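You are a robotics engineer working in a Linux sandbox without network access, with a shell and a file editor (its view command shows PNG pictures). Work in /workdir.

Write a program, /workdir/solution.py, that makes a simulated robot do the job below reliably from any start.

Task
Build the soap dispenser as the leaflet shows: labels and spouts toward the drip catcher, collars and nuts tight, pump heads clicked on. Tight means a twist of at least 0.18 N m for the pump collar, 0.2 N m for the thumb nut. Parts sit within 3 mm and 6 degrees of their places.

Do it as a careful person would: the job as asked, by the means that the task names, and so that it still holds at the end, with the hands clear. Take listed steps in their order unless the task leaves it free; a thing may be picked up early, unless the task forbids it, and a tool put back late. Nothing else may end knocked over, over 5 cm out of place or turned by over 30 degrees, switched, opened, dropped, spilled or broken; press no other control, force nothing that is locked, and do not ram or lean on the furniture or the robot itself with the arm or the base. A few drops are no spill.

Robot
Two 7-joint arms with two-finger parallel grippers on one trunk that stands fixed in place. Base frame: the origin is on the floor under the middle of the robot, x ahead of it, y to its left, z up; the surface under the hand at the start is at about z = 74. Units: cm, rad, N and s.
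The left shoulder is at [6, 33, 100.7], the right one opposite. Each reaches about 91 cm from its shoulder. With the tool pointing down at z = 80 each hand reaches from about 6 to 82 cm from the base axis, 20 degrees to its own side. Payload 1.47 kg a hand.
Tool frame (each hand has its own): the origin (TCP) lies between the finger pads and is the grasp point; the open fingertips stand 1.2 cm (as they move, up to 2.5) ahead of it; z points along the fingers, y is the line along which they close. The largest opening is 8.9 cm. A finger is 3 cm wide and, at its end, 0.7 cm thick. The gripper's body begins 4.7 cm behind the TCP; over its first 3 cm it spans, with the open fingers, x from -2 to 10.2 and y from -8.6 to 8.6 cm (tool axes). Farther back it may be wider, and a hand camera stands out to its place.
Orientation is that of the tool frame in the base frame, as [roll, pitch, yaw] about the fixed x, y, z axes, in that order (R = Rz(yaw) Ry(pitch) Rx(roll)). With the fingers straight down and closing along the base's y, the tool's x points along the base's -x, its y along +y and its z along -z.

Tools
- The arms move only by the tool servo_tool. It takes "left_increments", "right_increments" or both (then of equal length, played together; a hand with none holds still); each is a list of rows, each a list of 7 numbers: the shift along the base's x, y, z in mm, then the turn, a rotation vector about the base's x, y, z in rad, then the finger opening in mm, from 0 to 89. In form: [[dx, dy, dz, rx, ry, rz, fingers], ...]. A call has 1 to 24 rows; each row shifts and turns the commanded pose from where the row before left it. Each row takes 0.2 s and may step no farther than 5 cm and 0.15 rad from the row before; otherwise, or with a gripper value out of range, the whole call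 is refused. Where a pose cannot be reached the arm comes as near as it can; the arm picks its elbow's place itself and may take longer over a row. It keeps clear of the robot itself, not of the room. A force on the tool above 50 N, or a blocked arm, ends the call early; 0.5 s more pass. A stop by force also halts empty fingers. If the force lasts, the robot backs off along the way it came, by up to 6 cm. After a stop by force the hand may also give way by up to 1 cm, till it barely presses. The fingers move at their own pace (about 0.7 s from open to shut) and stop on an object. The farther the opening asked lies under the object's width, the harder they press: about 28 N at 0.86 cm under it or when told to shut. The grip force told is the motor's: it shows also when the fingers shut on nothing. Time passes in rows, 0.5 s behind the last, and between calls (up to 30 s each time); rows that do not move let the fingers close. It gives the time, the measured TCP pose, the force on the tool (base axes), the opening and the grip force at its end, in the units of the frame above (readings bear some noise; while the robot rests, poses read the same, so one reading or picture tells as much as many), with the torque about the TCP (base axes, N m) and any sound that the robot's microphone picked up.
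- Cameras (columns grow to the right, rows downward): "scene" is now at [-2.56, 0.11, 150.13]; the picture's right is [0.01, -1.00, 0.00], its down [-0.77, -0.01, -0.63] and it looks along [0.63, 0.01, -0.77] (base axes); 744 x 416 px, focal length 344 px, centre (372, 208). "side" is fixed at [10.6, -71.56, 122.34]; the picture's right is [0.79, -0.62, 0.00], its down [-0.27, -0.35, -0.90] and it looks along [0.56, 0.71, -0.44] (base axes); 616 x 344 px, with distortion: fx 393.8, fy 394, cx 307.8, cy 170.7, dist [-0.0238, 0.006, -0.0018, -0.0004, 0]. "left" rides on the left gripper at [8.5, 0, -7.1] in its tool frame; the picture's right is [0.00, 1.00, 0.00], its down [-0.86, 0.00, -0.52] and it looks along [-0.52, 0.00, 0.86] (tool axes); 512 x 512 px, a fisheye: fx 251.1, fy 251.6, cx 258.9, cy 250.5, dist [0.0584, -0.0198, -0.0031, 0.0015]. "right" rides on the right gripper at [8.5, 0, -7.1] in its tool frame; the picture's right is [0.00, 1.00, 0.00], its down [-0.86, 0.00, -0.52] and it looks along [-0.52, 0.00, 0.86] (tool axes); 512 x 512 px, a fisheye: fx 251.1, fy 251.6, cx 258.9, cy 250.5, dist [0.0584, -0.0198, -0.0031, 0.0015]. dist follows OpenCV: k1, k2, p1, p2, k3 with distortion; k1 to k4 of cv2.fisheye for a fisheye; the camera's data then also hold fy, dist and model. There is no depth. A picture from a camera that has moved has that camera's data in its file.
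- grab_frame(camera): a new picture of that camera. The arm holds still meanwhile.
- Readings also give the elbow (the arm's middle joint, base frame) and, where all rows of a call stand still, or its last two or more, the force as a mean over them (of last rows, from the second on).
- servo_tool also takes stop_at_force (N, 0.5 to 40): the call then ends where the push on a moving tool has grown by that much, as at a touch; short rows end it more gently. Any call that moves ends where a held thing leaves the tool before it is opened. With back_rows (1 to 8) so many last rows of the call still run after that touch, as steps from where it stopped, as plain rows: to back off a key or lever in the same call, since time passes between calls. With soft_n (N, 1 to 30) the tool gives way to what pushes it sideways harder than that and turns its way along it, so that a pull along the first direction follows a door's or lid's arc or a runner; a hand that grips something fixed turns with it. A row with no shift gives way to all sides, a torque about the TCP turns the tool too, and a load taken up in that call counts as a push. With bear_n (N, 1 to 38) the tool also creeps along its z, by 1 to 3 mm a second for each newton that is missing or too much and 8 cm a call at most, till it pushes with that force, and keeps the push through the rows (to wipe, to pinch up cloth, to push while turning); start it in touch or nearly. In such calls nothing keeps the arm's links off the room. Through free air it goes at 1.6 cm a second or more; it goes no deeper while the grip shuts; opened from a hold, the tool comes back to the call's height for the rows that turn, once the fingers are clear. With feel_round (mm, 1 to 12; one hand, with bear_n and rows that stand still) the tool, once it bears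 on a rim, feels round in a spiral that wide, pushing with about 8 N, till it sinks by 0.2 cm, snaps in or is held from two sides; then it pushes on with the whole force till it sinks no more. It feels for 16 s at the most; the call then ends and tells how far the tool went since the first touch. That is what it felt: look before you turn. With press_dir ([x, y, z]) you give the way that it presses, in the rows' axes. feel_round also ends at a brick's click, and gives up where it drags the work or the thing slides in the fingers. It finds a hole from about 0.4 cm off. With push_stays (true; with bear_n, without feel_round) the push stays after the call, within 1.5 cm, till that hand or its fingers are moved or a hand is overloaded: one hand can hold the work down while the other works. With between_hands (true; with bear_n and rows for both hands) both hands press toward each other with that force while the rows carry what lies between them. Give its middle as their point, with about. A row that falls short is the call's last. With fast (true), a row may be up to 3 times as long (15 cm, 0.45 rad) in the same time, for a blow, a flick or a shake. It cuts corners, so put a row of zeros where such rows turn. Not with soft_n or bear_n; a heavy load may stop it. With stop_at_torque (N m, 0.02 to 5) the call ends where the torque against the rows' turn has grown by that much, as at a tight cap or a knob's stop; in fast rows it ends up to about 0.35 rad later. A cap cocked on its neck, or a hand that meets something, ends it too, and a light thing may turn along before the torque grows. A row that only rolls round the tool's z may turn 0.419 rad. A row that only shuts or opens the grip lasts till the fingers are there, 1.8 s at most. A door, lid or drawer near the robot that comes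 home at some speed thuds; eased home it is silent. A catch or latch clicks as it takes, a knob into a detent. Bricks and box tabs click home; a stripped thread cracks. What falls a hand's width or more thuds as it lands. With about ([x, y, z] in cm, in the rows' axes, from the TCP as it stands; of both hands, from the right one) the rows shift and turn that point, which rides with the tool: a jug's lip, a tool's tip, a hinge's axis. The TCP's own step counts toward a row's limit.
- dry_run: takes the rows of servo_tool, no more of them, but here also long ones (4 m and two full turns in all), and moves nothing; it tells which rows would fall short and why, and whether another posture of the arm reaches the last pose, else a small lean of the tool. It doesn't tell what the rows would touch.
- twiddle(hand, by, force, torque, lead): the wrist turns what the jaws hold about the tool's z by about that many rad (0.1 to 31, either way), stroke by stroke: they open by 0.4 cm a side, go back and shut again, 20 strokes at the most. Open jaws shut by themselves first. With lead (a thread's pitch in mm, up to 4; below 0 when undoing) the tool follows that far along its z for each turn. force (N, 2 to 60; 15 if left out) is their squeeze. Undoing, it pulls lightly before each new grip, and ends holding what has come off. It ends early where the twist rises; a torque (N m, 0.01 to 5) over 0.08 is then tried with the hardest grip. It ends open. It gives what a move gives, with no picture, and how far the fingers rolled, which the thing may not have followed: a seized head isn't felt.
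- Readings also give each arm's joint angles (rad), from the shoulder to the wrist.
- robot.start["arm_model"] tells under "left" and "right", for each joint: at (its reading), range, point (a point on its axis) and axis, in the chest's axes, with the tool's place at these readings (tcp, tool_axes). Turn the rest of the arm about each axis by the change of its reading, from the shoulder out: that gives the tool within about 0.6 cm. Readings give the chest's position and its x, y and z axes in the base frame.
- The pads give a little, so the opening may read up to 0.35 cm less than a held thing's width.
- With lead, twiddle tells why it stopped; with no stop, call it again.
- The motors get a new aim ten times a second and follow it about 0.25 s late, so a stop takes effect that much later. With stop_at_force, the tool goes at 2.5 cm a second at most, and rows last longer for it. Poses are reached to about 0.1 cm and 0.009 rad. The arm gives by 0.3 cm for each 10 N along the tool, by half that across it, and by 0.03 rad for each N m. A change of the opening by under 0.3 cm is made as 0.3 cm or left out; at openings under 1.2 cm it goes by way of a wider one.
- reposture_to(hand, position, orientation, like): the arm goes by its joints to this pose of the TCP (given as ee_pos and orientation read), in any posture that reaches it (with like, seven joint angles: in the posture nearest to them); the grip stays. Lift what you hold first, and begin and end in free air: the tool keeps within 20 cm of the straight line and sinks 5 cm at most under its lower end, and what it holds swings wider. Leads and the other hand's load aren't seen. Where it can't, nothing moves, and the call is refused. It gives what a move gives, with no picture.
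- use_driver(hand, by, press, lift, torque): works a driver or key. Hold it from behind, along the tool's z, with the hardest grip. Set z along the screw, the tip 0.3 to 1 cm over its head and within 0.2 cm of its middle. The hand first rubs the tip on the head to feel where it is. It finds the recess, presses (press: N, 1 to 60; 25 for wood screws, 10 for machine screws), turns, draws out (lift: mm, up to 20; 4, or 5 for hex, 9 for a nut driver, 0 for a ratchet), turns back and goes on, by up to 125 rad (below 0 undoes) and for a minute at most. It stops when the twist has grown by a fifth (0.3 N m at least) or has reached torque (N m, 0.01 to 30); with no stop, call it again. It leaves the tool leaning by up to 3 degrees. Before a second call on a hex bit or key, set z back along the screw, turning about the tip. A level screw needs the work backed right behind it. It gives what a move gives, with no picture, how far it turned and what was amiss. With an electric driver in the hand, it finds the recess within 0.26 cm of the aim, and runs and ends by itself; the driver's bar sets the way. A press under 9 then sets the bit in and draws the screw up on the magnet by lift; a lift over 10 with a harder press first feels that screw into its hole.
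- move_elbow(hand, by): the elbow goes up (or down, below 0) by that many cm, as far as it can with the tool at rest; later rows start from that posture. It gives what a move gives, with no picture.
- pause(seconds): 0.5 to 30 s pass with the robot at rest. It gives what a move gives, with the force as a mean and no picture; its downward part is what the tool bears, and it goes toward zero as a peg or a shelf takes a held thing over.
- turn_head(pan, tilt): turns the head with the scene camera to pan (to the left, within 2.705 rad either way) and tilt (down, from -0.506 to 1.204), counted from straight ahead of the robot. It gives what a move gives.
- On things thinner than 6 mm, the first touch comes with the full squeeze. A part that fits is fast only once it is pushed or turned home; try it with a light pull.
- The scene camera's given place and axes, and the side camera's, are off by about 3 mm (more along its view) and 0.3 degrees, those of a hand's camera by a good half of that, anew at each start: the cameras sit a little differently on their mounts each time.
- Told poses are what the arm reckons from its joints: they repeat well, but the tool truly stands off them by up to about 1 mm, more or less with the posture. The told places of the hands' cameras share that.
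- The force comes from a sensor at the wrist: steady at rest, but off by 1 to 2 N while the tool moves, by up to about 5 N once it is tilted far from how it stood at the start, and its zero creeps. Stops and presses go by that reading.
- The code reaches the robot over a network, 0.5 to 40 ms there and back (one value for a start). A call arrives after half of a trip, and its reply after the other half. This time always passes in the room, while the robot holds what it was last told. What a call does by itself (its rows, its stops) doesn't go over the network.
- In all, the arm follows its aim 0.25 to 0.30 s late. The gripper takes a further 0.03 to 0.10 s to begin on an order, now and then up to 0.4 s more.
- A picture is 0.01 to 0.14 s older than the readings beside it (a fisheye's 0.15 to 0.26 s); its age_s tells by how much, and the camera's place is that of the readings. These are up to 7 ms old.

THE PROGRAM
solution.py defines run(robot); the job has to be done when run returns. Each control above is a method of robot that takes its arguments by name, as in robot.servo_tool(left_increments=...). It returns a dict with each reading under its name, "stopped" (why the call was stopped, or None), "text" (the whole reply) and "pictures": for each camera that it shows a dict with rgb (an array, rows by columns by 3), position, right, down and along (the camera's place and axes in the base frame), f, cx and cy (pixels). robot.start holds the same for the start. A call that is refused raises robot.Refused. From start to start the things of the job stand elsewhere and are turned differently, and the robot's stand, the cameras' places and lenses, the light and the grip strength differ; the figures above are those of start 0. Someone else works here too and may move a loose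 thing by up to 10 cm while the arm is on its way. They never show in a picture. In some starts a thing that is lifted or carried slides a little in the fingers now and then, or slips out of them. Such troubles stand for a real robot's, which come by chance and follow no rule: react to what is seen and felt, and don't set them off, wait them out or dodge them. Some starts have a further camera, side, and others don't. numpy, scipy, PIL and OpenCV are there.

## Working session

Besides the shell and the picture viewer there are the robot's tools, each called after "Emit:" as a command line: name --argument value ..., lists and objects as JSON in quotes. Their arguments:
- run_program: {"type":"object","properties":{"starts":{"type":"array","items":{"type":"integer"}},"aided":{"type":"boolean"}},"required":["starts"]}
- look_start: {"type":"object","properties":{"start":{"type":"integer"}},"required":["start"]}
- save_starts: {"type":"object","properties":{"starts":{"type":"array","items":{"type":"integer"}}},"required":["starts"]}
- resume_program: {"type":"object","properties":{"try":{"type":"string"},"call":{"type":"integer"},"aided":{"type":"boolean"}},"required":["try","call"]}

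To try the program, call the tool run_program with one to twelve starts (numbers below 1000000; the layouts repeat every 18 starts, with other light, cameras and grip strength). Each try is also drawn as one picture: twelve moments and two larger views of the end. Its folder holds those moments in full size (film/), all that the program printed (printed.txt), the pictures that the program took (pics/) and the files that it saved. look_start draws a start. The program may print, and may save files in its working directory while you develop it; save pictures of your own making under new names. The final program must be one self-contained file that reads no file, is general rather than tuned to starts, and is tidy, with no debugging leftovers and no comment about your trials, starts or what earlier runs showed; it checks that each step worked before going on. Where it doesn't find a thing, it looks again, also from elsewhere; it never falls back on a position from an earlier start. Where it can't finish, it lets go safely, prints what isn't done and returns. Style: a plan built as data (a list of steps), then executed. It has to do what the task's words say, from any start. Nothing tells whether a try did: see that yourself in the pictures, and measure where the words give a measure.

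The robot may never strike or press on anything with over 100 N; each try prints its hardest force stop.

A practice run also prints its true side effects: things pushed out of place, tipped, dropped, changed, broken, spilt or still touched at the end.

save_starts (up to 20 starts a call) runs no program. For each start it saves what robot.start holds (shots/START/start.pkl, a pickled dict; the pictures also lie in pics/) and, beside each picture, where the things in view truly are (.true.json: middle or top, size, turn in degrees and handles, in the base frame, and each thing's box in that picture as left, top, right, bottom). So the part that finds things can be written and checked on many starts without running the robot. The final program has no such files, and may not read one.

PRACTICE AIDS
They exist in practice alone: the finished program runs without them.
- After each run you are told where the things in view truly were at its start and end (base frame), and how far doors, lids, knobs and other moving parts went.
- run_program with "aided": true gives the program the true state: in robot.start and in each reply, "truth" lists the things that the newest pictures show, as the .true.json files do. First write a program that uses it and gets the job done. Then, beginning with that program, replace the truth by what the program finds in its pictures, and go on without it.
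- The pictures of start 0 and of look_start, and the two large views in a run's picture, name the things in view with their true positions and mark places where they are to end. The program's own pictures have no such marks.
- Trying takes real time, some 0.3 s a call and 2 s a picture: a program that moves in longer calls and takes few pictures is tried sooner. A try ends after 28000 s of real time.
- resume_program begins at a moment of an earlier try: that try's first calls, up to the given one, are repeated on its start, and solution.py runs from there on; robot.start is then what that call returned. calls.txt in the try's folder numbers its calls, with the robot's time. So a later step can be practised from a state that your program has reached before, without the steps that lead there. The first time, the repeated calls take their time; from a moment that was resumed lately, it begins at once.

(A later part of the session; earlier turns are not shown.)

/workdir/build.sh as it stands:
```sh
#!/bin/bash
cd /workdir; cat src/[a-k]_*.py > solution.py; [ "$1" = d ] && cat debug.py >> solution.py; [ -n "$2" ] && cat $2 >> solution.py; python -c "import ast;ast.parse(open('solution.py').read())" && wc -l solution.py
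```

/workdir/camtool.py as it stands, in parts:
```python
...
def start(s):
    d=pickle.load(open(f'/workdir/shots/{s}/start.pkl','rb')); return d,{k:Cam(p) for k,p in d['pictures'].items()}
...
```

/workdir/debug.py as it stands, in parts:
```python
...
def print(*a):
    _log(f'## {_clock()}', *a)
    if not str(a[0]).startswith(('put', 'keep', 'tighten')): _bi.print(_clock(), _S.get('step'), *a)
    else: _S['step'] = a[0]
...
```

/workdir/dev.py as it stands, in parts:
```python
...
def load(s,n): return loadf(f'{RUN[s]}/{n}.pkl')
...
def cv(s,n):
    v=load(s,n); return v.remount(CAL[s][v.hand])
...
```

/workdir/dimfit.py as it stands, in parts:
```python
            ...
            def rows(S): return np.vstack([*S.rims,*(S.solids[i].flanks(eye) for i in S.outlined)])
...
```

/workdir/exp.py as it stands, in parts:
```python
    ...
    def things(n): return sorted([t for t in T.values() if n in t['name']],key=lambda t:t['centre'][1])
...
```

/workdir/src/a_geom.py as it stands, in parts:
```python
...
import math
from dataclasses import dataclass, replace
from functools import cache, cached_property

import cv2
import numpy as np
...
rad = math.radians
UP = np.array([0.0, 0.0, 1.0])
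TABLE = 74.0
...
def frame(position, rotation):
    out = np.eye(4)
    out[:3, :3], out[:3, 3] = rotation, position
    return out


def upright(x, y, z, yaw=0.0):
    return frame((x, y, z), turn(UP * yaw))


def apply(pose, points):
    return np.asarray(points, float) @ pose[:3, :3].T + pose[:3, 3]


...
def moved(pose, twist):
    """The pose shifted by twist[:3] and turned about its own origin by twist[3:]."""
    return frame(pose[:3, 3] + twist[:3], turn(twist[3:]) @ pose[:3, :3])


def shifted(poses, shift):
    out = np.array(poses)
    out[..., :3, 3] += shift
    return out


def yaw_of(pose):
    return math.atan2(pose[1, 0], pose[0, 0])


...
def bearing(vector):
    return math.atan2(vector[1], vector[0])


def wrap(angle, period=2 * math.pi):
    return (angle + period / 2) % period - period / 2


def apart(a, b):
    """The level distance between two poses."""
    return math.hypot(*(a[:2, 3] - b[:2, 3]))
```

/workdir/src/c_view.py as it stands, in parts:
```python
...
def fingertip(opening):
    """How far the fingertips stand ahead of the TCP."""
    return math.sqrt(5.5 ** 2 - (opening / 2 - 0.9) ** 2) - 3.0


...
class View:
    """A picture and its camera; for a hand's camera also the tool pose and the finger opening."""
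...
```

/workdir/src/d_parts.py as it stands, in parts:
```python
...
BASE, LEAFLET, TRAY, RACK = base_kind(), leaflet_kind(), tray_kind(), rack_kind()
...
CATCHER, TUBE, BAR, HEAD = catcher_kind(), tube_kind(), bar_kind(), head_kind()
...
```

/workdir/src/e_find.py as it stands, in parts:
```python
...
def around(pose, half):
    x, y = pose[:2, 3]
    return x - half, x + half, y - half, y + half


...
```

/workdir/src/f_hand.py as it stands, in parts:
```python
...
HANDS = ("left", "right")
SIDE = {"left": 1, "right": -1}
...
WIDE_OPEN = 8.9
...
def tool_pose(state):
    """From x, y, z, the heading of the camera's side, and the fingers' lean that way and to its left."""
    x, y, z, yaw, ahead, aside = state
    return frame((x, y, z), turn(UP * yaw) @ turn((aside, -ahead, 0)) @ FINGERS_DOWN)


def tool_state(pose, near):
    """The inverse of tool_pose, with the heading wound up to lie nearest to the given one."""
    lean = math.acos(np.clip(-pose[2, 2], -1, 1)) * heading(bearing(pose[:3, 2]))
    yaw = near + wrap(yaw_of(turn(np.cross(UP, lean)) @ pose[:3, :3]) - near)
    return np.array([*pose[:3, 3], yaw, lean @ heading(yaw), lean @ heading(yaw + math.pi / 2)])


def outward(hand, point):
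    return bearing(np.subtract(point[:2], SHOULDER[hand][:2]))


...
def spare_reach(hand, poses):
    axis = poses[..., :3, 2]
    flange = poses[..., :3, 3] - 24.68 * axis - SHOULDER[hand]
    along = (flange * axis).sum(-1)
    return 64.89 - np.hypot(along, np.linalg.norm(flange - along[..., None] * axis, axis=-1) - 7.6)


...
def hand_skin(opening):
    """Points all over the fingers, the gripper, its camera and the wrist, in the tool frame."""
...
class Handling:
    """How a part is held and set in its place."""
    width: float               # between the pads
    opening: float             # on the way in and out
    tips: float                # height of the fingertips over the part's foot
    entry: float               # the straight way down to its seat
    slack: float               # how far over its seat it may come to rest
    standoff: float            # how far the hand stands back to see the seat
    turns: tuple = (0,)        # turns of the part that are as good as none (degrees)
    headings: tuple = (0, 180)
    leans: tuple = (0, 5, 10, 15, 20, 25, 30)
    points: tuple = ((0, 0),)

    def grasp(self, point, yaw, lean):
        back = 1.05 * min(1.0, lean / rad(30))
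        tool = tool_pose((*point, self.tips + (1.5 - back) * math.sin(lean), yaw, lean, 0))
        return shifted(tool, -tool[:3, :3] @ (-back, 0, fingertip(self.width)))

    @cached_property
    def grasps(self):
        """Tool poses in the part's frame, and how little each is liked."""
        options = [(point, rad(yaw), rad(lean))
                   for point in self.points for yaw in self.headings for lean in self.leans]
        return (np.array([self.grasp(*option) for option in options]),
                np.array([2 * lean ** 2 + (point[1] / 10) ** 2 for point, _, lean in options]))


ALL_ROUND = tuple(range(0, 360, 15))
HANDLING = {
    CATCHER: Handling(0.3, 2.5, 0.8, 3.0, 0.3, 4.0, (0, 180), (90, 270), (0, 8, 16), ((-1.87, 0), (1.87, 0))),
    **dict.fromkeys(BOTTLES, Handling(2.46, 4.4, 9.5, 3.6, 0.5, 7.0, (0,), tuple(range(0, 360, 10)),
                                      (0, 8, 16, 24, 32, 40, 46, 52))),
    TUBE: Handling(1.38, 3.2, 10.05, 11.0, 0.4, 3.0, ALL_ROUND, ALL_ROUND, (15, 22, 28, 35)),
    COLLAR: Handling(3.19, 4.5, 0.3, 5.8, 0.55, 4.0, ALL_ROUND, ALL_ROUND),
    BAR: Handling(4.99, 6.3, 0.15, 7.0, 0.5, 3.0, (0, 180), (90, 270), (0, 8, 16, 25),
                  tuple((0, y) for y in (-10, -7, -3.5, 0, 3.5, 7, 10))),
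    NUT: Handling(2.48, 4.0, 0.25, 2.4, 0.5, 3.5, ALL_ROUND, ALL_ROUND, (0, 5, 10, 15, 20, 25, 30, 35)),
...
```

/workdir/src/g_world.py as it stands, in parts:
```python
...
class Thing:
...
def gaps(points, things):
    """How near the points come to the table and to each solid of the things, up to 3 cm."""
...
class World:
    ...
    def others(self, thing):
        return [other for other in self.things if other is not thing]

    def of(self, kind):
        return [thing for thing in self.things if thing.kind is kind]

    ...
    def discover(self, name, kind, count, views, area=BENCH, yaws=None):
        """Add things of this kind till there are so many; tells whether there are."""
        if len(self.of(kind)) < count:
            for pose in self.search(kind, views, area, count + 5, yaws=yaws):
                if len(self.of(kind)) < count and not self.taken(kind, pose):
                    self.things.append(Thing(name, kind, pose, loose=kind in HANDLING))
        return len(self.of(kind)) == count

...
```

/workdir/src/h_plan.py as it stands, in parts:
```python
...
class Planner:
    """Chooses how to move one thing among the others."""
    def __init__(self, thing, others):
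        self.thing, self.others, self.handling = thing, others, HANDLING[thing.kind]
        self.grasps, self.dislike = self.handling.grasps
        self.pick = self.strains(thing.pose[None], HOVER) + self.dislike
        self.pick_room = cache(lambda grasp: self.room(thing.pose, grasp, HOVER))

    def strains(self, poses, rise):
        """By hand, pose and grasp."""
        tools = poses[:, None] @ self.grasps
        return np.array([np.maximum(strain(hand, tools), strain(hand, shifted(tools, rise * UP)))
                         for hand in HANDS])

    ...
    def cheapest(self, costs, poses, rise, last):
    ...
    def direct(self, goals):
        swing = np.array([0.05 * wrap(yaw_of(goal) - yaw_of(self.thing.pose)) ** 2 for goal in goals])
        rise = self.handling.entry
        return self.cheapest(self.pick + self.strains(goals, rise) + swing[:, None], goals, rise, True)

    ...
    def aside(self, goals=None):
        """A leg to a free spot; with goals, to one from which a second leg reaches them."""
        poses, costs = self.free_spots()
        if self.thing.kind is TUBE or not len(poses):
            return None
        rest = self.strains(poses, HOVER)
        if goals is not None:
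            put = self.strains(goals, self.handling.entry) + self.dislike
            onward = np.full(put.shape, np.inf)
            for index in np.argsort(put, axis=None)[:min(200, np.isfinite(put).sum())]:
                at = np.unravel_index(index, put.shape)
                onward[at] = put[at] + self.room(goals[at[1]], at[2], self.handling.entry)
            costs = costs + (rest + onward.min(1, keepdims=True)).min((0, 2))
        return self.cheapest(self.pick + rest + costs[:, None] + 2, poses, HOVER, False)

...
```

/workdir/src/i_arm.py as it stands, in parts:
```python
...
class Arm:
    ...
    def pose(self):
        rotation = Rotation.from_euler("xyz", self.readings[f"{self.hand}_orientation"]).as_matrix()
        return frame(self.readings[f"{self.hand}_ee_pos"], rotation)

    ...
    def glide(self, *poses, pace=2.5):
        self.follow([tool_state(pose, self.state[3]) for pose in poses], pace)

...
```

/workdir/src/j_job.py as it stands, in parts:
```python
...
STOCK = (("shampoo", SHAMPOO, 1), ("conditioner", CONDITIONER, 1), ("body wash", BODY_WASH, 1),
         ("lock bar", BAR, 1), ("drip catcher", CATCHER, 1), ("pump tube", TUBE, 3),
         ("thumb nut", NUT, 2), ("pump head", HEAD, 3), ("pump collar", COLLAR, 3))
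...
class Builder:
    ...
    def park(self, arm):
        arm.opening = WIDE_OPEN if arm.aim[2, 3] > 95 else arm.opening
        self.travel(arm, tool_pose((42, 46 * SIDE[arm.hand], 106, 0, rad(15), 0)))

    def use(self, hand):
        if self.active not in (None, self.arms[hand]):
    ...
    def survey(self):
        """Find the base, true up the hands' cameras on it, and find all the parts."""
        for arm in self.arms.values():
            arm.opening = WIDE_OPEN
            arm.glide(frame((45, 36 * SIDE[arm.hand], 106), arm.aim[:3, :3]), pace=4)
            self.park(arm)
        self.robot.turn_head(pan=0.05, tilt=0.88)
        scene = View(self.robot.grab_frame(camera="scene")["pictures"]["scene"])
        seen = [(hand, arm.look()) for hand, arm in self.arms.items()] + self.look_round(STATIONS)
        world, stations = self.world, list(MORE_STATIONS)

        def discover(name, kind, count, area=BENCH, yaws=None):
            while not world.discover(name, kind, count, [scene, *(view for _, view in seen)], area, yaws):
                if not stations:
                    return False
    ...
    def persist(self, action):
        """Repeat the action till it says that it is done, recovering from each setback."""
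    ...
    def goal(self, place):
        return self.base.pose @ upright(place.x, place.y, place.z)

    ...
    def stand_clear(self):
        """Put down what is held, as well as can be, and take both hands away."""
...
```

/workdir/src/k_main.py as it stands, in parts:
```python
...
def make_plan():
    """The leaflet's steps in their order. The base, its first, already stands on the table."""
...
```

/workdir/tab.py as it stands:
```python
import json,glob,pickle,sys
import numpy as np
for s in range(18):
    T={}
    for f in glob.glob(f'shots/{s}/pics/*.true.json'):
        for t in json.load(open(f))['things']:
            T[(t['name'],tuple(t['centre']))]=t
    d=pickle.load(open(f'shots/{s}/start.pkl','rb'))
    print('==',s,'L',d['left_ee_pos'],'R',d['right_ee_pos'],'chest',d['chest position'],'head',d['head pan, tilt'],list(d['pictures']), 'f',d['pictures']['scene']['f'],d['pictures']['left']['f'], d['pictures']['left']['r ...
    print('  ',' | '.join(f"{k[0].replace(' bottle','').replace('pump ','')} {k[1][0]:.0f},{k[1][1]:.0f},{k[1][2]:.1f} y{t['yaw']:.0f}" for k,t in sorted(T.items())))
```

```bash
cd /workdir && cat > mock.py <<'EOF'
"""Kinematic dry run of the planner on the 18 layouts (perception replaced by truth)."""
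import glob,pickle,json,sys,time
exec(''.join(open(f).read() for f in sorted(glob.glob('/workdir/src/[a-k]_*.py'))))
np.set_printoptions(precision=2,suppress=True,linewidth=200)
def tpose(t):
    x,y,_=t['centre']; z=t['foot_top_z'][0]; yaw=rad(t['yaw']+90)
    if 'head' in t['name']: x,y=x+2*math.cos(yaw),y+2*math.sin(yaw)
    return upright(x,y,z,yaw)
def layout(s):
    T={}
    for f in glob.glob(f'shots/{s}/pics/*.true.json'):
        for t in json.load(open(f))['things']: T[(t['name'],tuple(t['centre']))]=t
    return list(T.values())
if __name__=='__main__':
    for t in layout(int(sys.argv[1])): print(t['name'],t['centre'],t['foot_top_z'],t['yaw'])
EOF
python mock.py 1; cat > t10.py <<'EOF'
from dev import *
out={}
for s in [int(a) for a in sys.argv[1:]]:
    scene=load(s,'s_scene'); views=[cv(s,n) for n in ('s_l0','s_l1','s_l2','s_r0','s_r1','s_r2')]
    w=World(); fr=np.radians(np.arange(-45,45.1,1.5))
    w.discover('base',BASE,1,[scene,*views],yaws=fr); b=w.of(BASE)[0]
    w.discover('leaflet',LEAFLET,1,[scene,*views],around(shifted(b.pose,(22,0,0)),22),fr)
    w.discover('tray',TRAY,1,[scene,*views])
    out[s]={t.name:t.pose for t in w.things}
for s in (0,12,13):
    st=pickle.load(open(f'shots/{s}/start.pkl','rb')); views=[View(st['pictures']['scene'])]+[View(st['pictures'][h],frame(st[h+'_ee_pos'],Rotation.from_euler('xyz',st[h+'_orientation']).as_matrix()),8.87) for h in HANDS]
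    w=World(); fr=np.radians(np.arange(-45,45.1,1.5))
    w.discover('base',BASE,1,views,yaws=fr)
    if w.things: w.discover('leaflet',LEAFLET,1,views,around(shifted(w.things[0].pose,(22,0,0)),22),fr)
    w.discover('tray',TRAY,1,views)
    out[s]={t.name:t.pose for t in w.things}; print(s,{k:v[:2,3] for k,v in out[s].items()})
pickle.dump(out,open('fixed.pkl','wb'))
EOF
python t10.py 1 2 3 4 5 6 7 8 9 10 11 14 15 16 17
```

```text
shampoo bottle [68.9, 18.2, 79.5] [74.0, 85.0] -87.0
pump tube [73.4, -34.0, 81.3] [74.6, 88.1] 82.0
conditioner bottle [47.1, 16.5, 79.5] [74.0, 85.0] 42.0
pump tube [72.6, -39.5, 81.3] [74.6, 88.1] 82.0
body wash bottle [63.9, 31.6, 79.5] [74.0, 85.0] -16.0
pump tube [71.9, -44.9, 81.3] [74.6, 88.1] 82.0
lock bar [77.2, -2.7, 74.4] [74.0, 74.9] -104.0
drip catcher [34.8, -3.7, 74.8] [74.0, 75.6] 124.0
pump collar [57.4, -37.8, 75.2] [74.4, 76.1] 64.0
pump head [49.3, -33.9, 75.4] [74.4, 76.5] -116.0
pump collar [54.6, -43.5, 75.2] [74.4, 76.1] 64.0
pump head [46.5, -39.6, 75.4] [74.4, 76.5] -116.0
pump collar [51.9, -49.3, 75.2] [74.4, 76.1] 64.0
pump head [43.7, -45.4, 75.4] [74.4, 76.5] -116.0
thumb nut [48.5, -54.0, 75.1] [74.4, 75.8] 64.0
thumb nut [41.3, -50.5, 75.1] [74.4, 75.8] 64.0
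0 {'base': array([69.88 , -0.027]), 'leaflet': array([88.817,  6.994]), 'tray': array([ 52.312, -30.818])}
12 {'base': array([69.832, -0.242]), 'leaflet': array([86.683,  7.537]), 'tray': array([ 48.571, -27.602])}
13 {'base': array([64.999,  5.045]), 'tray': array([ 55.522, -30.758])}
```

```bash
cd /workdir && cat > mock.py <<'EOF'
"""Kinematic dry run of the planner on the 18 layouts (perception replaced by truth)."""
import glob,pickle,json,sys,time,traceback
exec(''.join(open(f).read() for f in sorted(glob.glob('/workdir/src/[a-k]_*.py'))))
np.set_printoptions(precision=2,suppress=True,linewidth=200)
FIX=pickle.load(open('fixed.pkl','rb')); FIX[13]['leaflet']=upright(82,5,74)
def tpose(t):
    x,y,_=t['centre']; z=t['foot_top_z'][0]; yaw=rad(t['yaw']+90)
    if 'head' in t['name']: x,y=x+2*math.cos(yaw),y+2*math.sin(yaw)
    return upright(x,y,z,yaw)
def layout(s):
    T={}
    for f in glob.glob(f'shots/{s}/pics/*.true.json'):
        for t in json.load(open(f))['things']: T[(t['name'],tuple(t['centre']))]=t
    return list(T.values())
def world_of(s):
    w=World()
    for n,k in (('base',BASE),('leaflet',LEAFLET),('tray',TRAY)): w.things.append(Thing(n,k,FIX[s][n],False))
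    for name,kind,count in STOCK:
        for t in layout(s):
            if name in t['name']: w.things.append(Thing(name,kind,tpose(t),faced=True))
        assert len(w.of(kind))==count,(s,name)
    first,last=max(((a.pose,b.pose) for a in w.of(TUBE) for b in w.of(TUBE)),key=lambda p:apart(*p))
    middle,row=(first+last)[:3,3]/2,(first-last)[:3,3]
    w.things.append(Thing('rack',RACK,upright(*middle[:2],TABLE,bearing(row)+math.pi/2),False))
    return w
class Robot:
    class Refused(Exception): pass
    def __init__(s,n):
        s.start=pickle.load(open(f'shots/{n}/start.pkl','rb')); s.r={k:v for k,v in s.start.items() if k!='pictures'}; s.rows=0; s.calls=0; s.b=None; s.minroom=9
    def servo_tool(s,**k):
        h='left' if 'left_increments' in k else 'right'; rows=k[h+'_increments']; assert 1<=len(rows)<=24
        P=frame(s.r[h+'_ee_pos'],Rotation.from_euler('xyz',s.r[h+'_orientation']).as_matrix()); P=s.b.arms[h].aim
        for r in rows:
            assert np.linalg.norm(r[:3])<=50 and np.linalg.norm(r[3:6])<=0.15 and 0<=r[6]<=89,r
            P=moved(P,np.r_[np.array(r[:3])/10,r[3:6]])
            if spare_reach(h,P)<0.3: print('   OUT OF REACH',spare_reach(h,P))
            old=s.r[h+'_joint angles'][6]; st=tool_state(P,outward(h,P[:3,3])+SIDE[h]*old)
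            j=list(s.r[h+'_joint angles']); j[6]=SIDE[h]*(st[3]-outward(h,P[:3,3])); s.r[h+'_joint angles']=j
            if abs(j[6])>2.85: print('   J7',j[6])
        s.r[h+'_ee_pos']=list(P[:3,3]); s.r[h+'_orientation']=list(Rotation.from_matrix(P[:3,:3]).as_euler('xyz'))
        s.r[h+'_grip_width']=rows[-1][6]/10 if rows[-1][6] else s.width
        s.rows+=len(rows); s.calls+=1
        return {**s.r,'stopped':None,'text':'','heard':'snap'}
    def twiddle(s,**k): return {**s.r,'stopped':'torque','fingers rolled':k['by']}
def fp(p): return f'({p[0,3]:.0f},{p[1,3]:.0f} y{math.degrees(yaw_of(p)):.0f})'
class V:
    def __init__(s,arm): s.tool=arm.pose
Arm.look=lambda a:V(a)
World.pin=lambda w,t,v:(setattr(t,'sure',True),True)[1]
World.watch=lambda *a:None
World.screened=lambda w,v,*a:v
Builder.confirm=lambda b,t,v:t.pose
Builder.find_label=lambda b,t:setattr(t,'faced',True)
def _fs(b,v): b.hold.thing.pose=v.tool@b.hold.pose
Builder.follow_slide=_fs
gauge=lambda k,v,g:g
fit=lambda sh,pose,*a:pose
def _lower(a,goal,force,beyond=0): a.glide(goal); return 0.0
Arm.lower=_lower
_pick=Builder.pick
def pick(b,thing,leg):
    b.robot.width=HANDLING[thing.kind].width
    a,c=tool_state(thing.pose@leg.grasp,0),tool_state(leg.goal@leg.grasp,0)
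    print(f'   {thing.name} {leg.hand[0]} cost {leg.cost:.1f} {fp(thing.pose)}->{fp(leg.goal)} lean {math.degrees(a[4]):.0f} roll {math.degrees(wrap(a[3]-outward(leg.hand,a))):.0f}->{math.degrees(wrap(c[3]-outward(leg.hand,c))):.0f}','' if leg.last else 'ASIDE') if (VERB or leg.cost>4 or not leg.last) else None
    _pick(b,thing,leg)
Builder.pick=pick
VERB=len(sys.argv)==2
if __name__=='__main__':
  for s in [int(a) for a in sys.argv[1:]]:
    t0=time.process_time(); r=Robot(s); b=Builder(r); r.b=b; b.world=world_of(s); b.base=b.world.of(BASE)[0]; print('== start',s)
    try:
        for arm in b.arms.values():
            arm.opening=WIDE_OPEN; arm.glide(frame((45,36*SIDE[arm.hand],106),arm.aim[:3,:3]),pace=4); b.park(arm)
        for step in make_plan():
            t=time.process_time()
            b.persist(lambda: step.action(b,*step.arguments))
            if time.process_time()-t>8: print('   slow',step.title,round(time.process_time()-t))
        b.stand_clear()
    except Exception as e: print(step.title); traceback.print_exc(limit=-2,file=sys.stdout)
    print('   rows',r.rows,'calls',r.calls,'cpu',round(time.process_time()-t0),flush=True)
EOF
export OMP_NUM_THREADS=1; timeout 550 python mock.py 1
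```

```text
== start 1
   J7 -2.8815079059833275
   J7 -2.978317170575564
   J7 -3.0747121701577043
   J7 -3.1689478289688133
   J7 -3.2147682986111263
   J7 -3.2147682986111263
   J7 -3.2147682986111263
   J7 -3.2147682986111263
   J7 -3.1614916462327094
   J7 -3.0549680723586032
   J7 -2.948482812111754
   J7 2.8655300199018
   J7 2.944035771353227
   J7 3.0223986930516173
   J7 3.061228108730222
   J7 3.061228108730222
   J7 3.061228108730222
   J7 3.061228108730222
   J7 2.9982826054171325
   J7 2.872361867908226
   drip catcher l cost 1.3 (35,-4 y-146)->(59,-10 y-180) lean 0 roll -2->-50 
   shampoo l cost 0.1 (69,18 y3)->(65,-3 y0) lean 0 roll -24->-8 
   conditioner r cost 0.5 (47,16 y132)->(65,-10 y0) lean -0 roll 72->-31 
   body wash l cost 0.7 (64,32 y74)->(65,-17 y0) lean 24 roll 5->-30 
   pump tube r cost 0.4 (72,-45 y172)->(65,-3 y-150) lean 15 roll 2->3 
   pump tube r cost 0.4 (73,-40 y172)->(65,-10 y-165) lean 15 roll 13->9 
   pump tube r cost 0.4 (73,-34 y172)->(65,-17 y-180) lean 15 roll 8->-0 
   pump collar r cost 1.1 (55,-44 y154)->(65,-3 y-150) lean 0 roll -14->3 
   pump collar r cost 1.0 (52,-49 y154)->(65,-10 y-165) lean 0 roll 9->9 
   pump collar r cost 1.4 (57,-38 y154)->(65,-17 y-150) lean 0 roll -21->15 
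   lock bar r cost 2.3 (77,-3 y-14)->(65,-10 y0) lean 16 roll 57->75 
   thumb nut r cost 1.1 (41,-50 y154)->(65,-22 y165) lean 0 roll 75->50 
   thumb nut r cost 1.1 (48,-54 y154)->(65,3 y165) lean 5 roll 75->29 
   pump head r cost 0.4 (45,-46 y-26)->(65,-3 y0) lean 0 roll 13->-7 
   pump head r cost 0.4 (48,-40 y-26)->(65,-10 y0) lean 0 roll 4->-1 
   pump head r cost 0.6 (51,-35 y-26)->(65,-17 y0) lean 0 roll -24->-15 
   rows 1887 calls 202 cpu 5
```

```bash
cd /workdir && python tab.py | grep == | cut -c1-130; python - <<'EOF'
import pickle
d=pickle.load(open('/workdir/shots/1/start.pkl','rb'))
print([j['range'] for j in d['arm_model']['left']['joints']] if 'joints' in d['arm_model']['left'] else d['arm_model']['left'])
for s in range(18):
    d=pickle.load(open(f'/workdir/shots/{s}/start.pkl','rb')); print(s,d['left_joint angles'],d['right_joint angles'],d['left_orientation'])
EOF
grep -n "def run" -A30 collect.py | head -60
```

```text
== 0 L [38.39, 7.8, 106.56] R [39.64, -23.87, 106.26] chest [0.01, -0.0, 100.71] head [0.014, 0.883] ['scene', 'right', 'left', 's
== 1 L [39.03, 3.55, 107.89] R [42.51, -47.94, 106.07] chest [0.02, -0.0, 100.69] head [-0.155, 0.93] ['scene', 'right', 'left', '
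== 2 L [44.89, 11.22, 99.3] R [40.38, -22.59, 108.24] chest [-0.01, 0.0, 100.69] head [-0.054, 0.881] ['scene', 'right', 'left', '
== 3 L [37.09, 12.44, 108.75] R [57.76, -31.08, 101.59] chest [-0.02, 0.02, 100.7] head [0.152, 0.887] ['scene', 'right', 'left', 
== 4 L [45.58, 8.1, 104.51] R [46.31, -35.21, 100.49] chest [0.0, 0.02, 100.7] head [0.068, 0.901] ['scene', 'right', 'left', 'sid
== 5 L [36.71, 13.68, 108.23] R [36.56, -13.97, 108.66] chest [0.01, -0.0, 100.68] head [0.272, 0.916] ['scene', 'right', 'left', 
== 6 L [39.02, 2.88, 109.01] R [43.45, -41.32, 103.41] chest [0.0, 0.0, 100.7] head [-0.204, 0.918] ['scene', 'right', 'left', 'si
== 7 L [44.89, 11.64, 102.83] R [40.2, -22.9, 109.87] chest [-0.0, 0.0, 100.68] head [-0.094, 0.909] ['scene', 'right', 'left', 's
== 8 L [43.52, 15.97, 103.11] R [43.35, -16.33, 105.86] chest [0.0, -0.01, 100.71] head [0.11, 0.873] ['scene', 'right', 'left', '
== 9 L [44.97, 10.91, 99.36] R [39.68, -23.82, 110.24] chest [0.0, -0.01, 100.7] head [-0.026, 0.892] ['scene', 'right', 'left', '
== 10 L [37.56, 10.99, 107.15] R [43.72, -24.14, 104.23] chest [0.0, -0.01, 100.68] head [0.009, 0.888] ['scene', 'right', 'left',
== 11 L [35.83, 15.99, 108.75] R [41.3, -21.08, 103.51] chest [-0.01, 0.0, 100.69] head [0.225, 0.86] ['scene', 'right', 'left', '
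== 12 L [42.99, 17.15, 102.97] R [42.51, -18.29, 107.18] chest [-0.02, 0.01, 100.7] head [0.115, 0.876] ['scene', 'right', 'left',
== 13 L [45.05, 10.49, 100.57] R [40.81, -21.79, 109.98] chest [0.01, -0.01, 100.73] head [0.045, 0.892] ['scene', 'right', 'left'
== 14 L [38.45, 7.62, 110.22] R [41.92, -33.06, 105.21] chest [-0.01, 0.01, 100.7] head [-0.059, 0.948] ['scene', 'right', 'left',
== 15 L [38.19, 8.65, 106.06] R [39.25, -24.54, 104.32] chest [-0.01, -0.02, 100.69] head [-0.119, 0.873] ['scene', 'right', 'left
== 16 L [45.25, 9.6, 103.19] R [38.18, -26.12, 106.19] chest [-0.0, 0.01, 100.7] head [0.173, 0.895] ['scene', 'right', 'left', 's
== 17 L [43.83, 14.72, 105.59] R [41.42, -20.56, 103.45] chest [-0.01, 0.01, 100.7] head [-0.056, 0.887] ['scene', 'right', 'left'
{'at': [0.57125, -0.12619, 0.14364, 1.85738, 0.02182, 1.40761, -2.42845], 'range': [[-3.05433, 3.05433], [-2.02458, 2.05949], [-3.05433, 3.05433], [-0.05236, 3.15905], [-3.05433, 3.05433], [-1.65806, 3.10669], [-3.05433, 3.05433]], 'point': [[6.0, 33.0, 0.0], [6.0, 33.0, 0.0], [2.9, 34.99, 29.07], [6.83, 31.57, 29.72], [33.3, 8.6, 31.85], [33.3, 8.6, 31.85], [39.05, 3.6, 22.16]], 'axis': [[0.0, 0.0, -1.0], [0.5407, 0.8412, 0.0], [0.1058, -0.068, -0.9921], [0.6546, 0.7557, 0.018], [-0.7479, 0.644, 0.161], [0.6521, 0.7581, -0.0035], [0.0012, 0.0036, 1.0]], 'slides': [False, False, False, False, False, False, False], 'tcp': [39.03, 3.55, 7.18], 'tool_axes': [[-1.0, -0.0028, 0.0012], [-0.0028, 1.0, -0.0036], [-0.0012, -0.0036, -1.0]]}
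0 [0.695, -0.234, -0.03, 2.004, -0.007, 1.372, -2.473] [1.318, -0.686, -0.756, 2.168, -0.449, 1.517, -2.426] [-3.142, 0.0, -3.14]
1 [0.571, -0.126, 0.143, 1.857, 0.021, 1.408, -2.428] [-1.143, -0.37, 0.63, 2.063, 0.218, 1.386, 2.552] [-3.138, -0.002, -3.138]
2 [0.469, -0.094, 0.04, 2.07, 0.003, 1.166, -2.634] [1.36, -0.632, -0.763, 2.08, -0.421, 1.55, -2.428] [3.142, 0.0, -3.142]
3 [1.063, -0.387, -0.384, 2.047, -0.141, 1.457, -2.421] [2.005, -0.717, -1.543, 1.689, -0.719, 1.497, -2.608] [3.141, 0.0, 3.14]
4 [0.504, -0.04, 0.056, 1.862, 0.002, 1.319, -2.581] [1.244, -0.606, -1.059, 2.157, -0.534, 1.346, -2.737] [3.141, 0.0, -3.14]
5 [1.068, -0.429, -0.398, 2.091, -0.164, 1.454, -2.417] [1.038, -0.438, -0.375, 2.087, -0.155, 1.464, -2.429] [3.14, 0.0, -3.14]
6 [0.745, -0.105, -0.005, 1.805, 0.0, 1.442, -2.402] [-1.19, -0.494, 0.791, 2.161, 0.353, 1.356, 2.602] [-3.141, 0.0, -3.142]
7 [0.471, -0.119, 0.03, 1.997, 0.003, 1.262, -2.639] [1.361, -0.632, -0.747, 2.037, -0.414, 1.595, -2.435] [-3.14, 0.002, -3.136]
8 [0.693, -0.232, -0.239, 2.093, -0.058, 1.274, -2.663] [1.485, -0.417, -0.878, 2.019, -0.323, 1.405, -2.436] [-3.142, 0.0, -3.138]
9 [0.478, -0.087, 0.037, 2.061, 0.003, 1.168, -2.628] [1.351, -0.668, -0.731, 2.046, -0.431, 1.621, -2.429] [-3.142, 0.0, -3.141]
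10 [1.058, -0.346, -0.372, 2.061, -0.126, 1.405, -2.416] [1.628, -0.787, -1.0, 2.093, -0.637, 1.55, -2.328] [-3.141, 0.0, -3.14]
11 [1.073, -0.508, -0.415, 2.124, -0.197, 1.491, -2.417] [1.389, -0.599, -0.831, 2.185, -0.436, 1.403, -2.403] [3.142, -0.001, -3.14]
12 [0.688, -0.265, -0.251, 2.128, -0.068, 1.272, -2.677] [1.443, -0.483, -0.834, 2.023, -0.354, 1.463, -2.433] [-3.141, 0.0, 3.142]
13 [0.475, -0.086, 0.047, 2.025, 0.003, 1.203, -2.621] [1.381, -0.592, -0.763, 2.011, -0.396, 1.581, -2.436] [3.142, 0.0, -3.141]
14 [0.695, -0.22, -0.026, 1.885, -0.005, 1.473, -2.471] [-1.133, -0.693, 0.824, 2.166, 0.489, 1.499, 2.663] [-3.14, 0.002, -3.14]
15 [0.661, -0.257, -0.012, 2.04, -0.003, 1.358, -2.491] [1.304, -0.724, -0.768, 2.236, -0.48, 1.482, -2.416] [3.141, 0.0, 3.142]
16 [0.483, -0.075, 0.052, 1.937, 0.005, 1.279, -2.608] [1.271, -0.768, -0.723, 2.215, -0.48, 1.559, -2.429] [-3.141, 0.0, -3.142]
17 [0.707, -0.204, -0.23, 1.997, -0.047, 1.346, -2.651] [1.403, -0.581, -0.838, 2.176, -0.429, 1.398, -2.409] [-3.141, -0.002, 3.141]
1:def run(robot):
2-    b=Bot(robot); L,R='left','right'; q=dict(show=False); T={}
3-    PARK={L:[40,46,106],R:[40,-46,106]}; log=open('log.txt','w')
4-    def snap(c,n):
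5-        b.snap(c,n)
6-        for t in b.truth: T[(t['name'],tuple(t['centre']))]=t
7-    def fix(h,p,att):
8-        p=np.array(p,float); u=p-SH[h]; u[2]=0; u/=np.linalg.norm(u)
9-        while margin(h,p,lean_R(*att))<1.2: p-=0.3*u
10-        return p
11-    def over(h,xy,z,yaw,tilt,name,back=0,direct=False):
12-        att=tilted(yaw,tilt); p=np.array([*xy,0])-lean_R(*att)@[8.5,0,-7.1]-back*np.array([math.cos(D(yaw)),math.sin(D(yaw)),0]); p[2]=z
13-        p=fix(h,p,att); p0=b.pos(h); way=[]
14-        if p0[2]<94: way.append((fix(h,[*p0[:2],94],attitude(b,h)),))
15-        if z<94: way.append((fix(h,[*p[:2],94],att),att))
16-        go(b,h,*way,(p,att),still=3,**q); snap(h,name)
17-        j=b.last[h+'_joint angles']; sw=swivel(h,fk(b.r.start['arm_model'][h],j)[2])
18-        print(name,b.last['clock'],j,round(sw,2),np.linalg.norm(b.pos(h)-p).round(2),file=log,flush=True)
19-    def park(h):
20-        p0=b.pos(h); go(b,h,(fix(h,[*p0[:2],max(p0[2],98)],attitude(b,h)),),(PARK[h],tilted(0,20)),still=3,**q)
21-    for h in (R,L):
22-        go(b,h,([45,SH[h][1]*1.1,106],),**q); park(h)
23-    robot.turn_head(pan=0.05,tilt=0.88); park(L); snap('scene','s_scene'); snap(L,'s_l0'); snap(R,'s_r0')
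24-    over(L,(68,32),104,0,25,'s_l1'); over(L,(42,12),104,-20,25,'s_l2'); park(L)
25-    over(R,(60,-28),104,0,25,'s_r1'); over(R,(68,-2),104,20,25,'s_r2')
26-    import cv2
27-    d=robot.start['pictures']
28-    x0=[65,70]; 
29-    # base from the dark plate
30-    BASE=None
31-    p=pickle.load(open('s_scene.pkl','rb'))['pic']; M=np.array([p['right'],p['down'],p['along']])
```

```bash
cd /workdir && python - <<'EOF'
import re
p='src/j_job.py'; s=open(p).read()
s=s.replace('''            arm.opening = WIDE_OPEN
            arm.glide(frame((45, 36 * SIDE[arm.hand], 106), arm.aim[:3, :3]), pace=4)
            self.park(arm)
''','''            self.park(arm)
''')
open(p,'w').write(s)
p='mock.py'; s=open(p).read()
s=s.replace("arm.opening=WIDE_OPEN; arm.glide(frame((45,36*SIDE[arm.hand],106),arm.aim[:3,:3]),pace=4); b.park(arm)","b.park(arm)")
open(p,'w').write(s)
EOF
export OMP_NUM_THREADS=1; (python mock.py 0 1 2 3 4 5 6 7 8 > o1.txt 2>&1 &); timeout 550 python mock.py 9 10 11 12 13 14 15 16 17 > o2.txt 2>&1; sleep 15; cat o1.txt o2.txt
```

```text
== start 0
   rows 1955 calls 204 cpu 4
== start 1
   rows 1872 calls 200 cpu 6
== start 2
   rows 1970 calls 205 cpu 6
== start 3
   J7 -3.1029221257488953
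   J7 -3.1029221257488953
   J7 -3.1029221257488953
   J7 -3.1029221257488953
   J7 -3.0499257922972345
   J7 -2.944115360618264
   rows 1966 calls 208 cpu 6
== start 4
   J7 -3.1959551731625266
   J7 -3.1959551731625266
   J7 -3.1959551731625266
   J7 -3.1959551731625266
   J7 -3.142843984188225
   J7 -3.0366725206619285
   J7 -2.9305677414450866
   shampoo l cost 5.1 (90,16 y141)->(65,2 y-0) lean 46 roll 33->-93 
   rows 1964 calls 203 cpu 6
== start 5
   rows 2002 calls 206 cpu 5
== start 6
   J7 2.9225729079990166
   J7 2.9225729079990166
   J7 2.9225729079990166
   J7 2.8620452098248657
   shampoo l cost 6.2 (90,11 y124)->(60,38 y150) lean 46 roll -2->5 ASIDE
   conditioner l cost 5.9 (72,20 y-144)->(65,-10 y0) lean 40 roll -93->77 
   rows 1937 calls 209 cpu 7
== start 7
   rows 1960 calls 203 cpu 5
== start 8
   body wash l cost 3.7 (77,4 y170)->(40,-2 y120) lean 16 roll 2->-24 ASIDE
   rows 2096 calls 218 cpu 9
== start 9
   rows 2008 calls 207 cpu 4
== start 10
   J7 -2.9092935616673845
   J7 -2.9092935616673845
   J7 -2.9092935616673845
   J7 -2.861159985743599
   shampoo l cost 5.7 (84,47 y-131)->(65,12 y-0) lean 40 roll -52->110 
   rows 1990 calls 206 cpu 6
== start 11
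   rows 2017 calls 208 cpu 5
== start 12
   conditioner l cost 3.1 (75,29 y-152)->(55,28 y-90) lean 8 roll -49->16 ASIDE
   rows 2022 calls 212 cpu 8
== start 13
   rows 1951 calls 205 cpu 5
== start 14
   J7 3.1383296229343878
   J7 3.1383296229343878
   J7 3.1383296229343878
   J7 3.073510807203163
   J7 2.943877645461354
   shampoo l cost 3.9 (85,28 y-163)->(60,28 y180) lean 24 roll 11->-5 ASIDE
   conditioner l cost 3.5 (82,36 y-173)->(60,28 y150) lean 16 roll 5->-25 ASIDE
   rows 2174 calls 229 cpu 10
== start 15
   J7 -2.89085097807433
   J7 -2.89085097807433
   J7 -2.89085097807433
   rows 1982 calls 204 cpu 6
== start 16
   J7 -2.8857436280216286
   shampoo l cost 2.4 (74,44 y-8)->(60,38 y0) lean 8 roll -17->-5 ASIDE
   shampoo l cost 2.0 (60,38 y0)->(60,38 y0) lean 0 roll -15->-15 ASIDE
   shampoo l cost 2.0 (60,38 y0)->(60,38 y0) lean 0 roll -15->-15 ASIDE
   shampoo l cost 2.0 (60,38 y0)->(60,38 y0) lean 0 roll -15->-15 ASIDE
   shampoo l cost 2.0 (60,38 y0)->(60,38 y0) lean 0 roll -15->-15 ASIDE
   shampoo l cost 2.0 (60,38 y0)->(60,38 y0) lean 0 roll -15->-15 ASIDE
   shampoo l cost 2.0 (60,38 y0)->(60,38 y0) lean 0 roll -15->-15 ASIDE
   shampoo l cost 2.0 (60,38 y0)->(60,38 y0) lean 0 roll -15->-15 ASIDE
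keep the lock bar in reach
Traceback (most recent call last):
  File "/workdir/mock.py", line 76, in <module>
    b.persist(lambda: step.action(b,*step.arguments))
    ~~~~~~~~~^^^^^^^^^^^^^^^^^^^^^^^^^^^^^^^^^^^^^^^^
  File "<string>", line 1408, in persist
Setback: too many attempts
   rows 594 calls 84 cpu 15
== start 17
   rows 1947 calls 202 cpu 5
```

```bash
cd /workdir && cat > t11.py <<'EOF'
import sys; sys.argv=sys.argv[:1]
from mock import *
for s in (16,1):
  w=world_of(s)
  for t in w.things: print(t.name,fp(t.pose),end=' | ')
  bar=w.of(BAR)[0]; P=Planner(bar,w.others(bar)); print()
  for g in range(len(P.grasps)):
    if np.isfinite(P.pick[:,g]).any():
        tool=bar.pose@P.grasps[g]; skin=apply(tool,hand_skin(6.3)); sk=np.vstack([skin+z*UP for z in np.linspace(0,7,4)])
        print(g,P.grasps[g][:2,3],np.degrees(tool_state(tool,0)[3:5]).round(),P.pick[:,g],[(o.name,round(gaps(sk,[o])[1:].min(),1)) for o in w.others(bar) if gaps(sk,[o])[1:].min()<1])
EOF
python t11.py
```

```text
base (65,5 y0) | leaflet (86,7 y-0) | tray (54,-31 y180) | shampoo (74,44 y-8) | conditioner (44,8 y8) | body wash (37,18 y-40) | lock bar (78,22 y-5) | drip catcher (56,50 y-77) | pump tube (74,-22 y-165) | pump tube (76,-27 y-165) | pump tube (77,-32 y-165) | thumb nut (59,-40 y179) | thumb nut (51,-40 y179) | pump head (54,-22 y-1) | pump head (53,-28 y-1) | pump head (53,-34 y-1) | pump collar (61,-22 y179) | pump collar (60,-28 y179) | pump collar (60,-34 y179) | rack (76,-27 y-165) | Traceback (most recent call last):
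  File "/workdir/t11.py", line 8, in <module>
    if np.isfinite(P.pick[:,g]).any():
                   ~~~~~~^^^^^
IndexError: index 1 is out of bounds for axis 1 with size 1
```

Emit:
look_start --start 16

```text
clock: 0.0
left_ee_pos: [45.25, 9.6, 103.19]
left_orientation: [-3.141, 0.0, -3.142]
left_ft_force: [0.0, 0.0, 0.0]
left_torque: [0.0, 0.0, 0.0]
left_grip_width: 8.88
left_grip_force: 0.0
left_joint angles: [0.483, -0.075, 0.052, 1.937, 0.005, 1.279, -2.608]
left_elbow: [8.6, 31.28, 130.31]
right_ee_pos: [38.18, -26.12, 106.19]
right_orientation: [-3.138, 0.0, -3.14]
right_ft_force: [0.0, 0.0, 0.0]
right_torque: [0.0, 0.0, 0.0]
right_grip_width: 8.88
right_grip_force: 0.0
right_joint angles: [1.271, -0.768, -0.723, 2.215, -0.48, 1.559, -2.429]
right_elbow: [4.09, -50.8, 124.5]
chest position: [-0.0, 0.01, 100.7]
chest axes: [[1.0, 0.0004, 0.0], [-0.0004, 1.0, 0.0], [0.0, 0.0, 1.0]]
head pan, tilt: [0.173, 0.895]
pictures: runs/013_start16/pics/000_scene.png, runs/013_start16/pics/000_right.png, runs/013_start16/pics/000_left.png, runs/013_start16/pics/000_side.png
```

View /workdir/runs/013_start16/pics/000_scene.png

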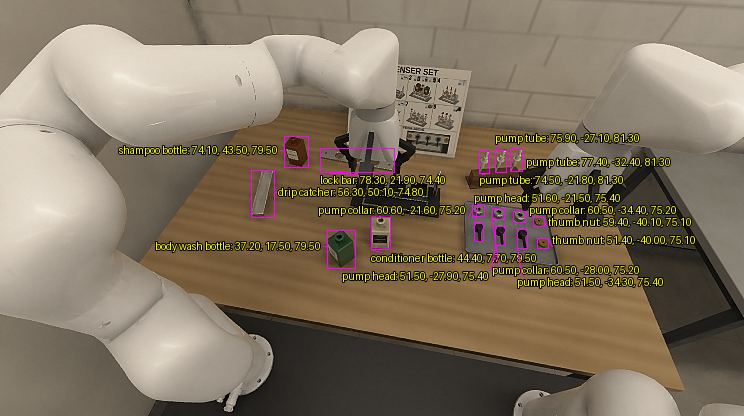

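```bash
cd /workdir && sed -i 's/P.pick\[:,g\]/P.pick[:,0,g]/g' t11.py && python t11.py
```

```text
base (65,5 y0) | leaflet (86,7 y-0) | tray (54,-31 y180) | shampoo (74,44 y-8) | conditioner (44,8 y8) | body wash (37,18 y-40) | lock bar (78,22 y-5) | drip catcher (56,50 y-77) | pump tube (74,-22 y-165) | pump tube (76,-27 y-165) | pump tube (77,-32 y-165) | thumb nut (59,-40 y179) | thumb nut (51,-40 y179) | pump head (54,-22 y-1) | pump head (53,-28 y-1) | pump head (53,-34 y-1) | pump collar (61,-22 y179) | pump collar (60,-28 y179) | pump collar (60,-34 y179) | rack (76,-27 y-165) | 
base (65,-10 y0) | leaflet (86,-10 y2) | tray (48,-43 y154) | shampoo (69,18 y3) | conditioner (47,16 y132) | body wash (64,32 y74) | lock bar (77,-3 y-14) | drip catcher (35,-4 y-146) | pump tube (73,-34 y172) | pump tube (73,-40 y172) | pump tube (72,-45 y172) | thumb nut (48,-54 y154) | thumb nut (41,-50 y154) | pump head (51,-35 y-26) | pump head (48,-40 y-26) | pump head (45,-46 y-26) | pump collar (57,-38 y154) | pump collar (55,-44 y154) | pump collar (52,-49 y154) | rack (73,-39 y172) | 
1 [ -0.   -10.04] [76.  8.] [ inf 1.17] []
2 [ -0.   -10.09] [76. 16.] [ inf 1.46] []
3 [ -0.   -10.16] [76. 25.] [ inf 2.06] []
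10 [-0.   -7.09] [76. 16.] [ inf 0.93] []
11 [-0.   -7.16] [76. 25.] [inf 1.5] []
19 [-0.   -3.66] [76. 25.] [ inf 1.08] []
```

```bash
cd /workdir && python - <<'EOF'
def sub(p,a,b):
    s=open(p).read(); assert s.count(a)==1,(p,a,s.count(a)); open(p,'w').write(s.replace(a,b))
sub('src/f_hand.py','''    points: tuple = ((0, 0),)

    def grasp(self, point, yaw, lean):
        back = 1.05 * min(1.0, lean / rad(30))
        tool = tool_pose((*point, self.tips + (1.5 - back) * math.sin(lean), yaw, lean, 0))
        return shifted(tool, -tool[:3, :3] @ (-back, 0, fingertip(self.width)))

    @cached_property
    def grasps(self):
        """Tool poses in the part's frame, and how little each is liked."""
        options = [(point, rad(yaw), rad(lean))
                   for point in self.points for yaw in self.headings for lean in self.leans]
        return (np.array([self.grasp(*option) for option in options]),
                np.array([2 * lean ** 2 + (point[1] / 10) ** 2 for point, _, lean in options]))
''','''    points: tuple = ((0, 0),)
    slants: tuple = (0,)       # leans along the line of the grip, good only for setting it aside

    def grasp(self, point, yaw, lean, slant):
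        back = 1.05 * min(1.0, lean / rad(30))
        height = self.tips + (1.5 - back) * math.sin(lean) + self.width / 2 * abs(math.sin(slant))
        tool = tool_pose((*point, height, yaw, lean, slant))
        return shifted(tool, -tool[:3, :3] @ (-back, 0, fingertip(self.width)))

    @cached_property
    def grasps(self):
        """Tool poses in the part's frame, how little each is liked, and whether it is slanted."""
        options = [(point, *np.radians(angles)) for point in self.points
                   for angles in product(self.headings, self.leans, self.slants)]
        return (np.array([self.grasp(*option) for option in options]),
                np.array([2 * lean ** 2 + (y / 10) ** 2 + 20 * abs(slant) for (_, y), _, lean, slant in options]),
                np.array([slant != 0 for *_, slant in options]))
''')
sub('src/f_hand.py',"for y in (-10, -7, -3.5, 0, 3.5, 7, 10))),","for y in (-10, -7, -3.5, 0, 3.5, 7, 10)), (0, -3, 3, -6, 6)),")
sub('src/a_geom.py',"from dataclasses import dataclass, replace\nfrom functools import cache, cached_property\n","from dataclasses import dataclass\nfrom functools import cache, cached_property\nfrom itertools import product\n")
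sub('src/h_plan.py',"        self.grasps, self.dislike = self.handling.grasps\n","        self.grasps, self.dislike, slanted = self.handling.grasps\n        self.unfit = np.where(slanted, np.inf, 0)\n")
sub('src/h_plan.py',"        return self.cheapest(self.pick + self.strains(goals, rise) + swing[:, None], goals, rise, True)","        costs = self.pick + self.strains(goals, rise) + swing[:, None] + self.unfit\n        return self.cheapest(costs, goals, rise, True)")
sub('src/h_plan.py',"self.handling.entry) + self.dislike\n","self.handling.entry) + self.dislike + self.unfit\n")
EOF
export OMP_NUM_THREADS=1; python mock.py 16 && ./build.sh d
```

```text
== start 16
   J7 -2.8857436280216286
   drip catcher l cost 1.5 (56,50 y-77)->(59,5 y-180) lean 0 roll -4->-61 
   shampoo l cost 0.1 (74,44 y-8)->(65,12 y0) lean 8 roll -37->-0 
   conditioner l cost 0.0 (44,8 y8)->(65,5 y0) lean 0 roll -9->-24 
   body wash l cost 0.1 (37,18 y-40)->(65,-2 y0) lean 0 roll -44->1 
   pump tube r cost 0.7 (74,-22 y-165)->(65,12 y-135) lean 22 roll 6->8 
   pump tube r cost 0.4 (76,-27 y-165)->(65,5 y-150) lean 15 roll 10->-3 
   pump tube r cost 0.4 (77,-32 y-165)->(65,-2 y-135) lean 15 roll -0->2 
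   pump collar r cost 1.2 (60,-28 y179)->(65,12 y-135) lean 15 roll -6->8 
   pump collar r cost 1.1 (60,-34 y179)->(65,5 y-150) lean 5 roll 0->-3 
   pump collar r cost 1.3 (61,-22 y179)->(65,-2 y-150) lean 0 roll -13->2 
   lock bar l cost 5.1 (78,22 y-5)->(60,33 y90) lean -0 roll -86->0 ASIDE
   lock bar l cost 0.4 (60,33 y90)->(65,5 y0) lean 0 roll -0->-64 
   thumb nut r cost 1.1 (51,-40 y179)->(65,-8 y165) lean 0 roll 83->37 
   thumb nut r cost 1.8 (59,-40 y179)->(65,17 y150) lean 20 roll 82->4 
   pump head r cost 0.8 (53,-28 y-1)->(65,12 y0) lean 15 roll 3->-27 
   pump head r cost 0.5 (53,-34 y-1)->(65,5 y0) lean 5 roll 21->-13 
   pump head r cost 0.6 (54,-22 y-1)->(65,-2 y0) lean 0 roll -15->-28 
   rows 2028 calls 215 cpu 6
1654 solution.py
```

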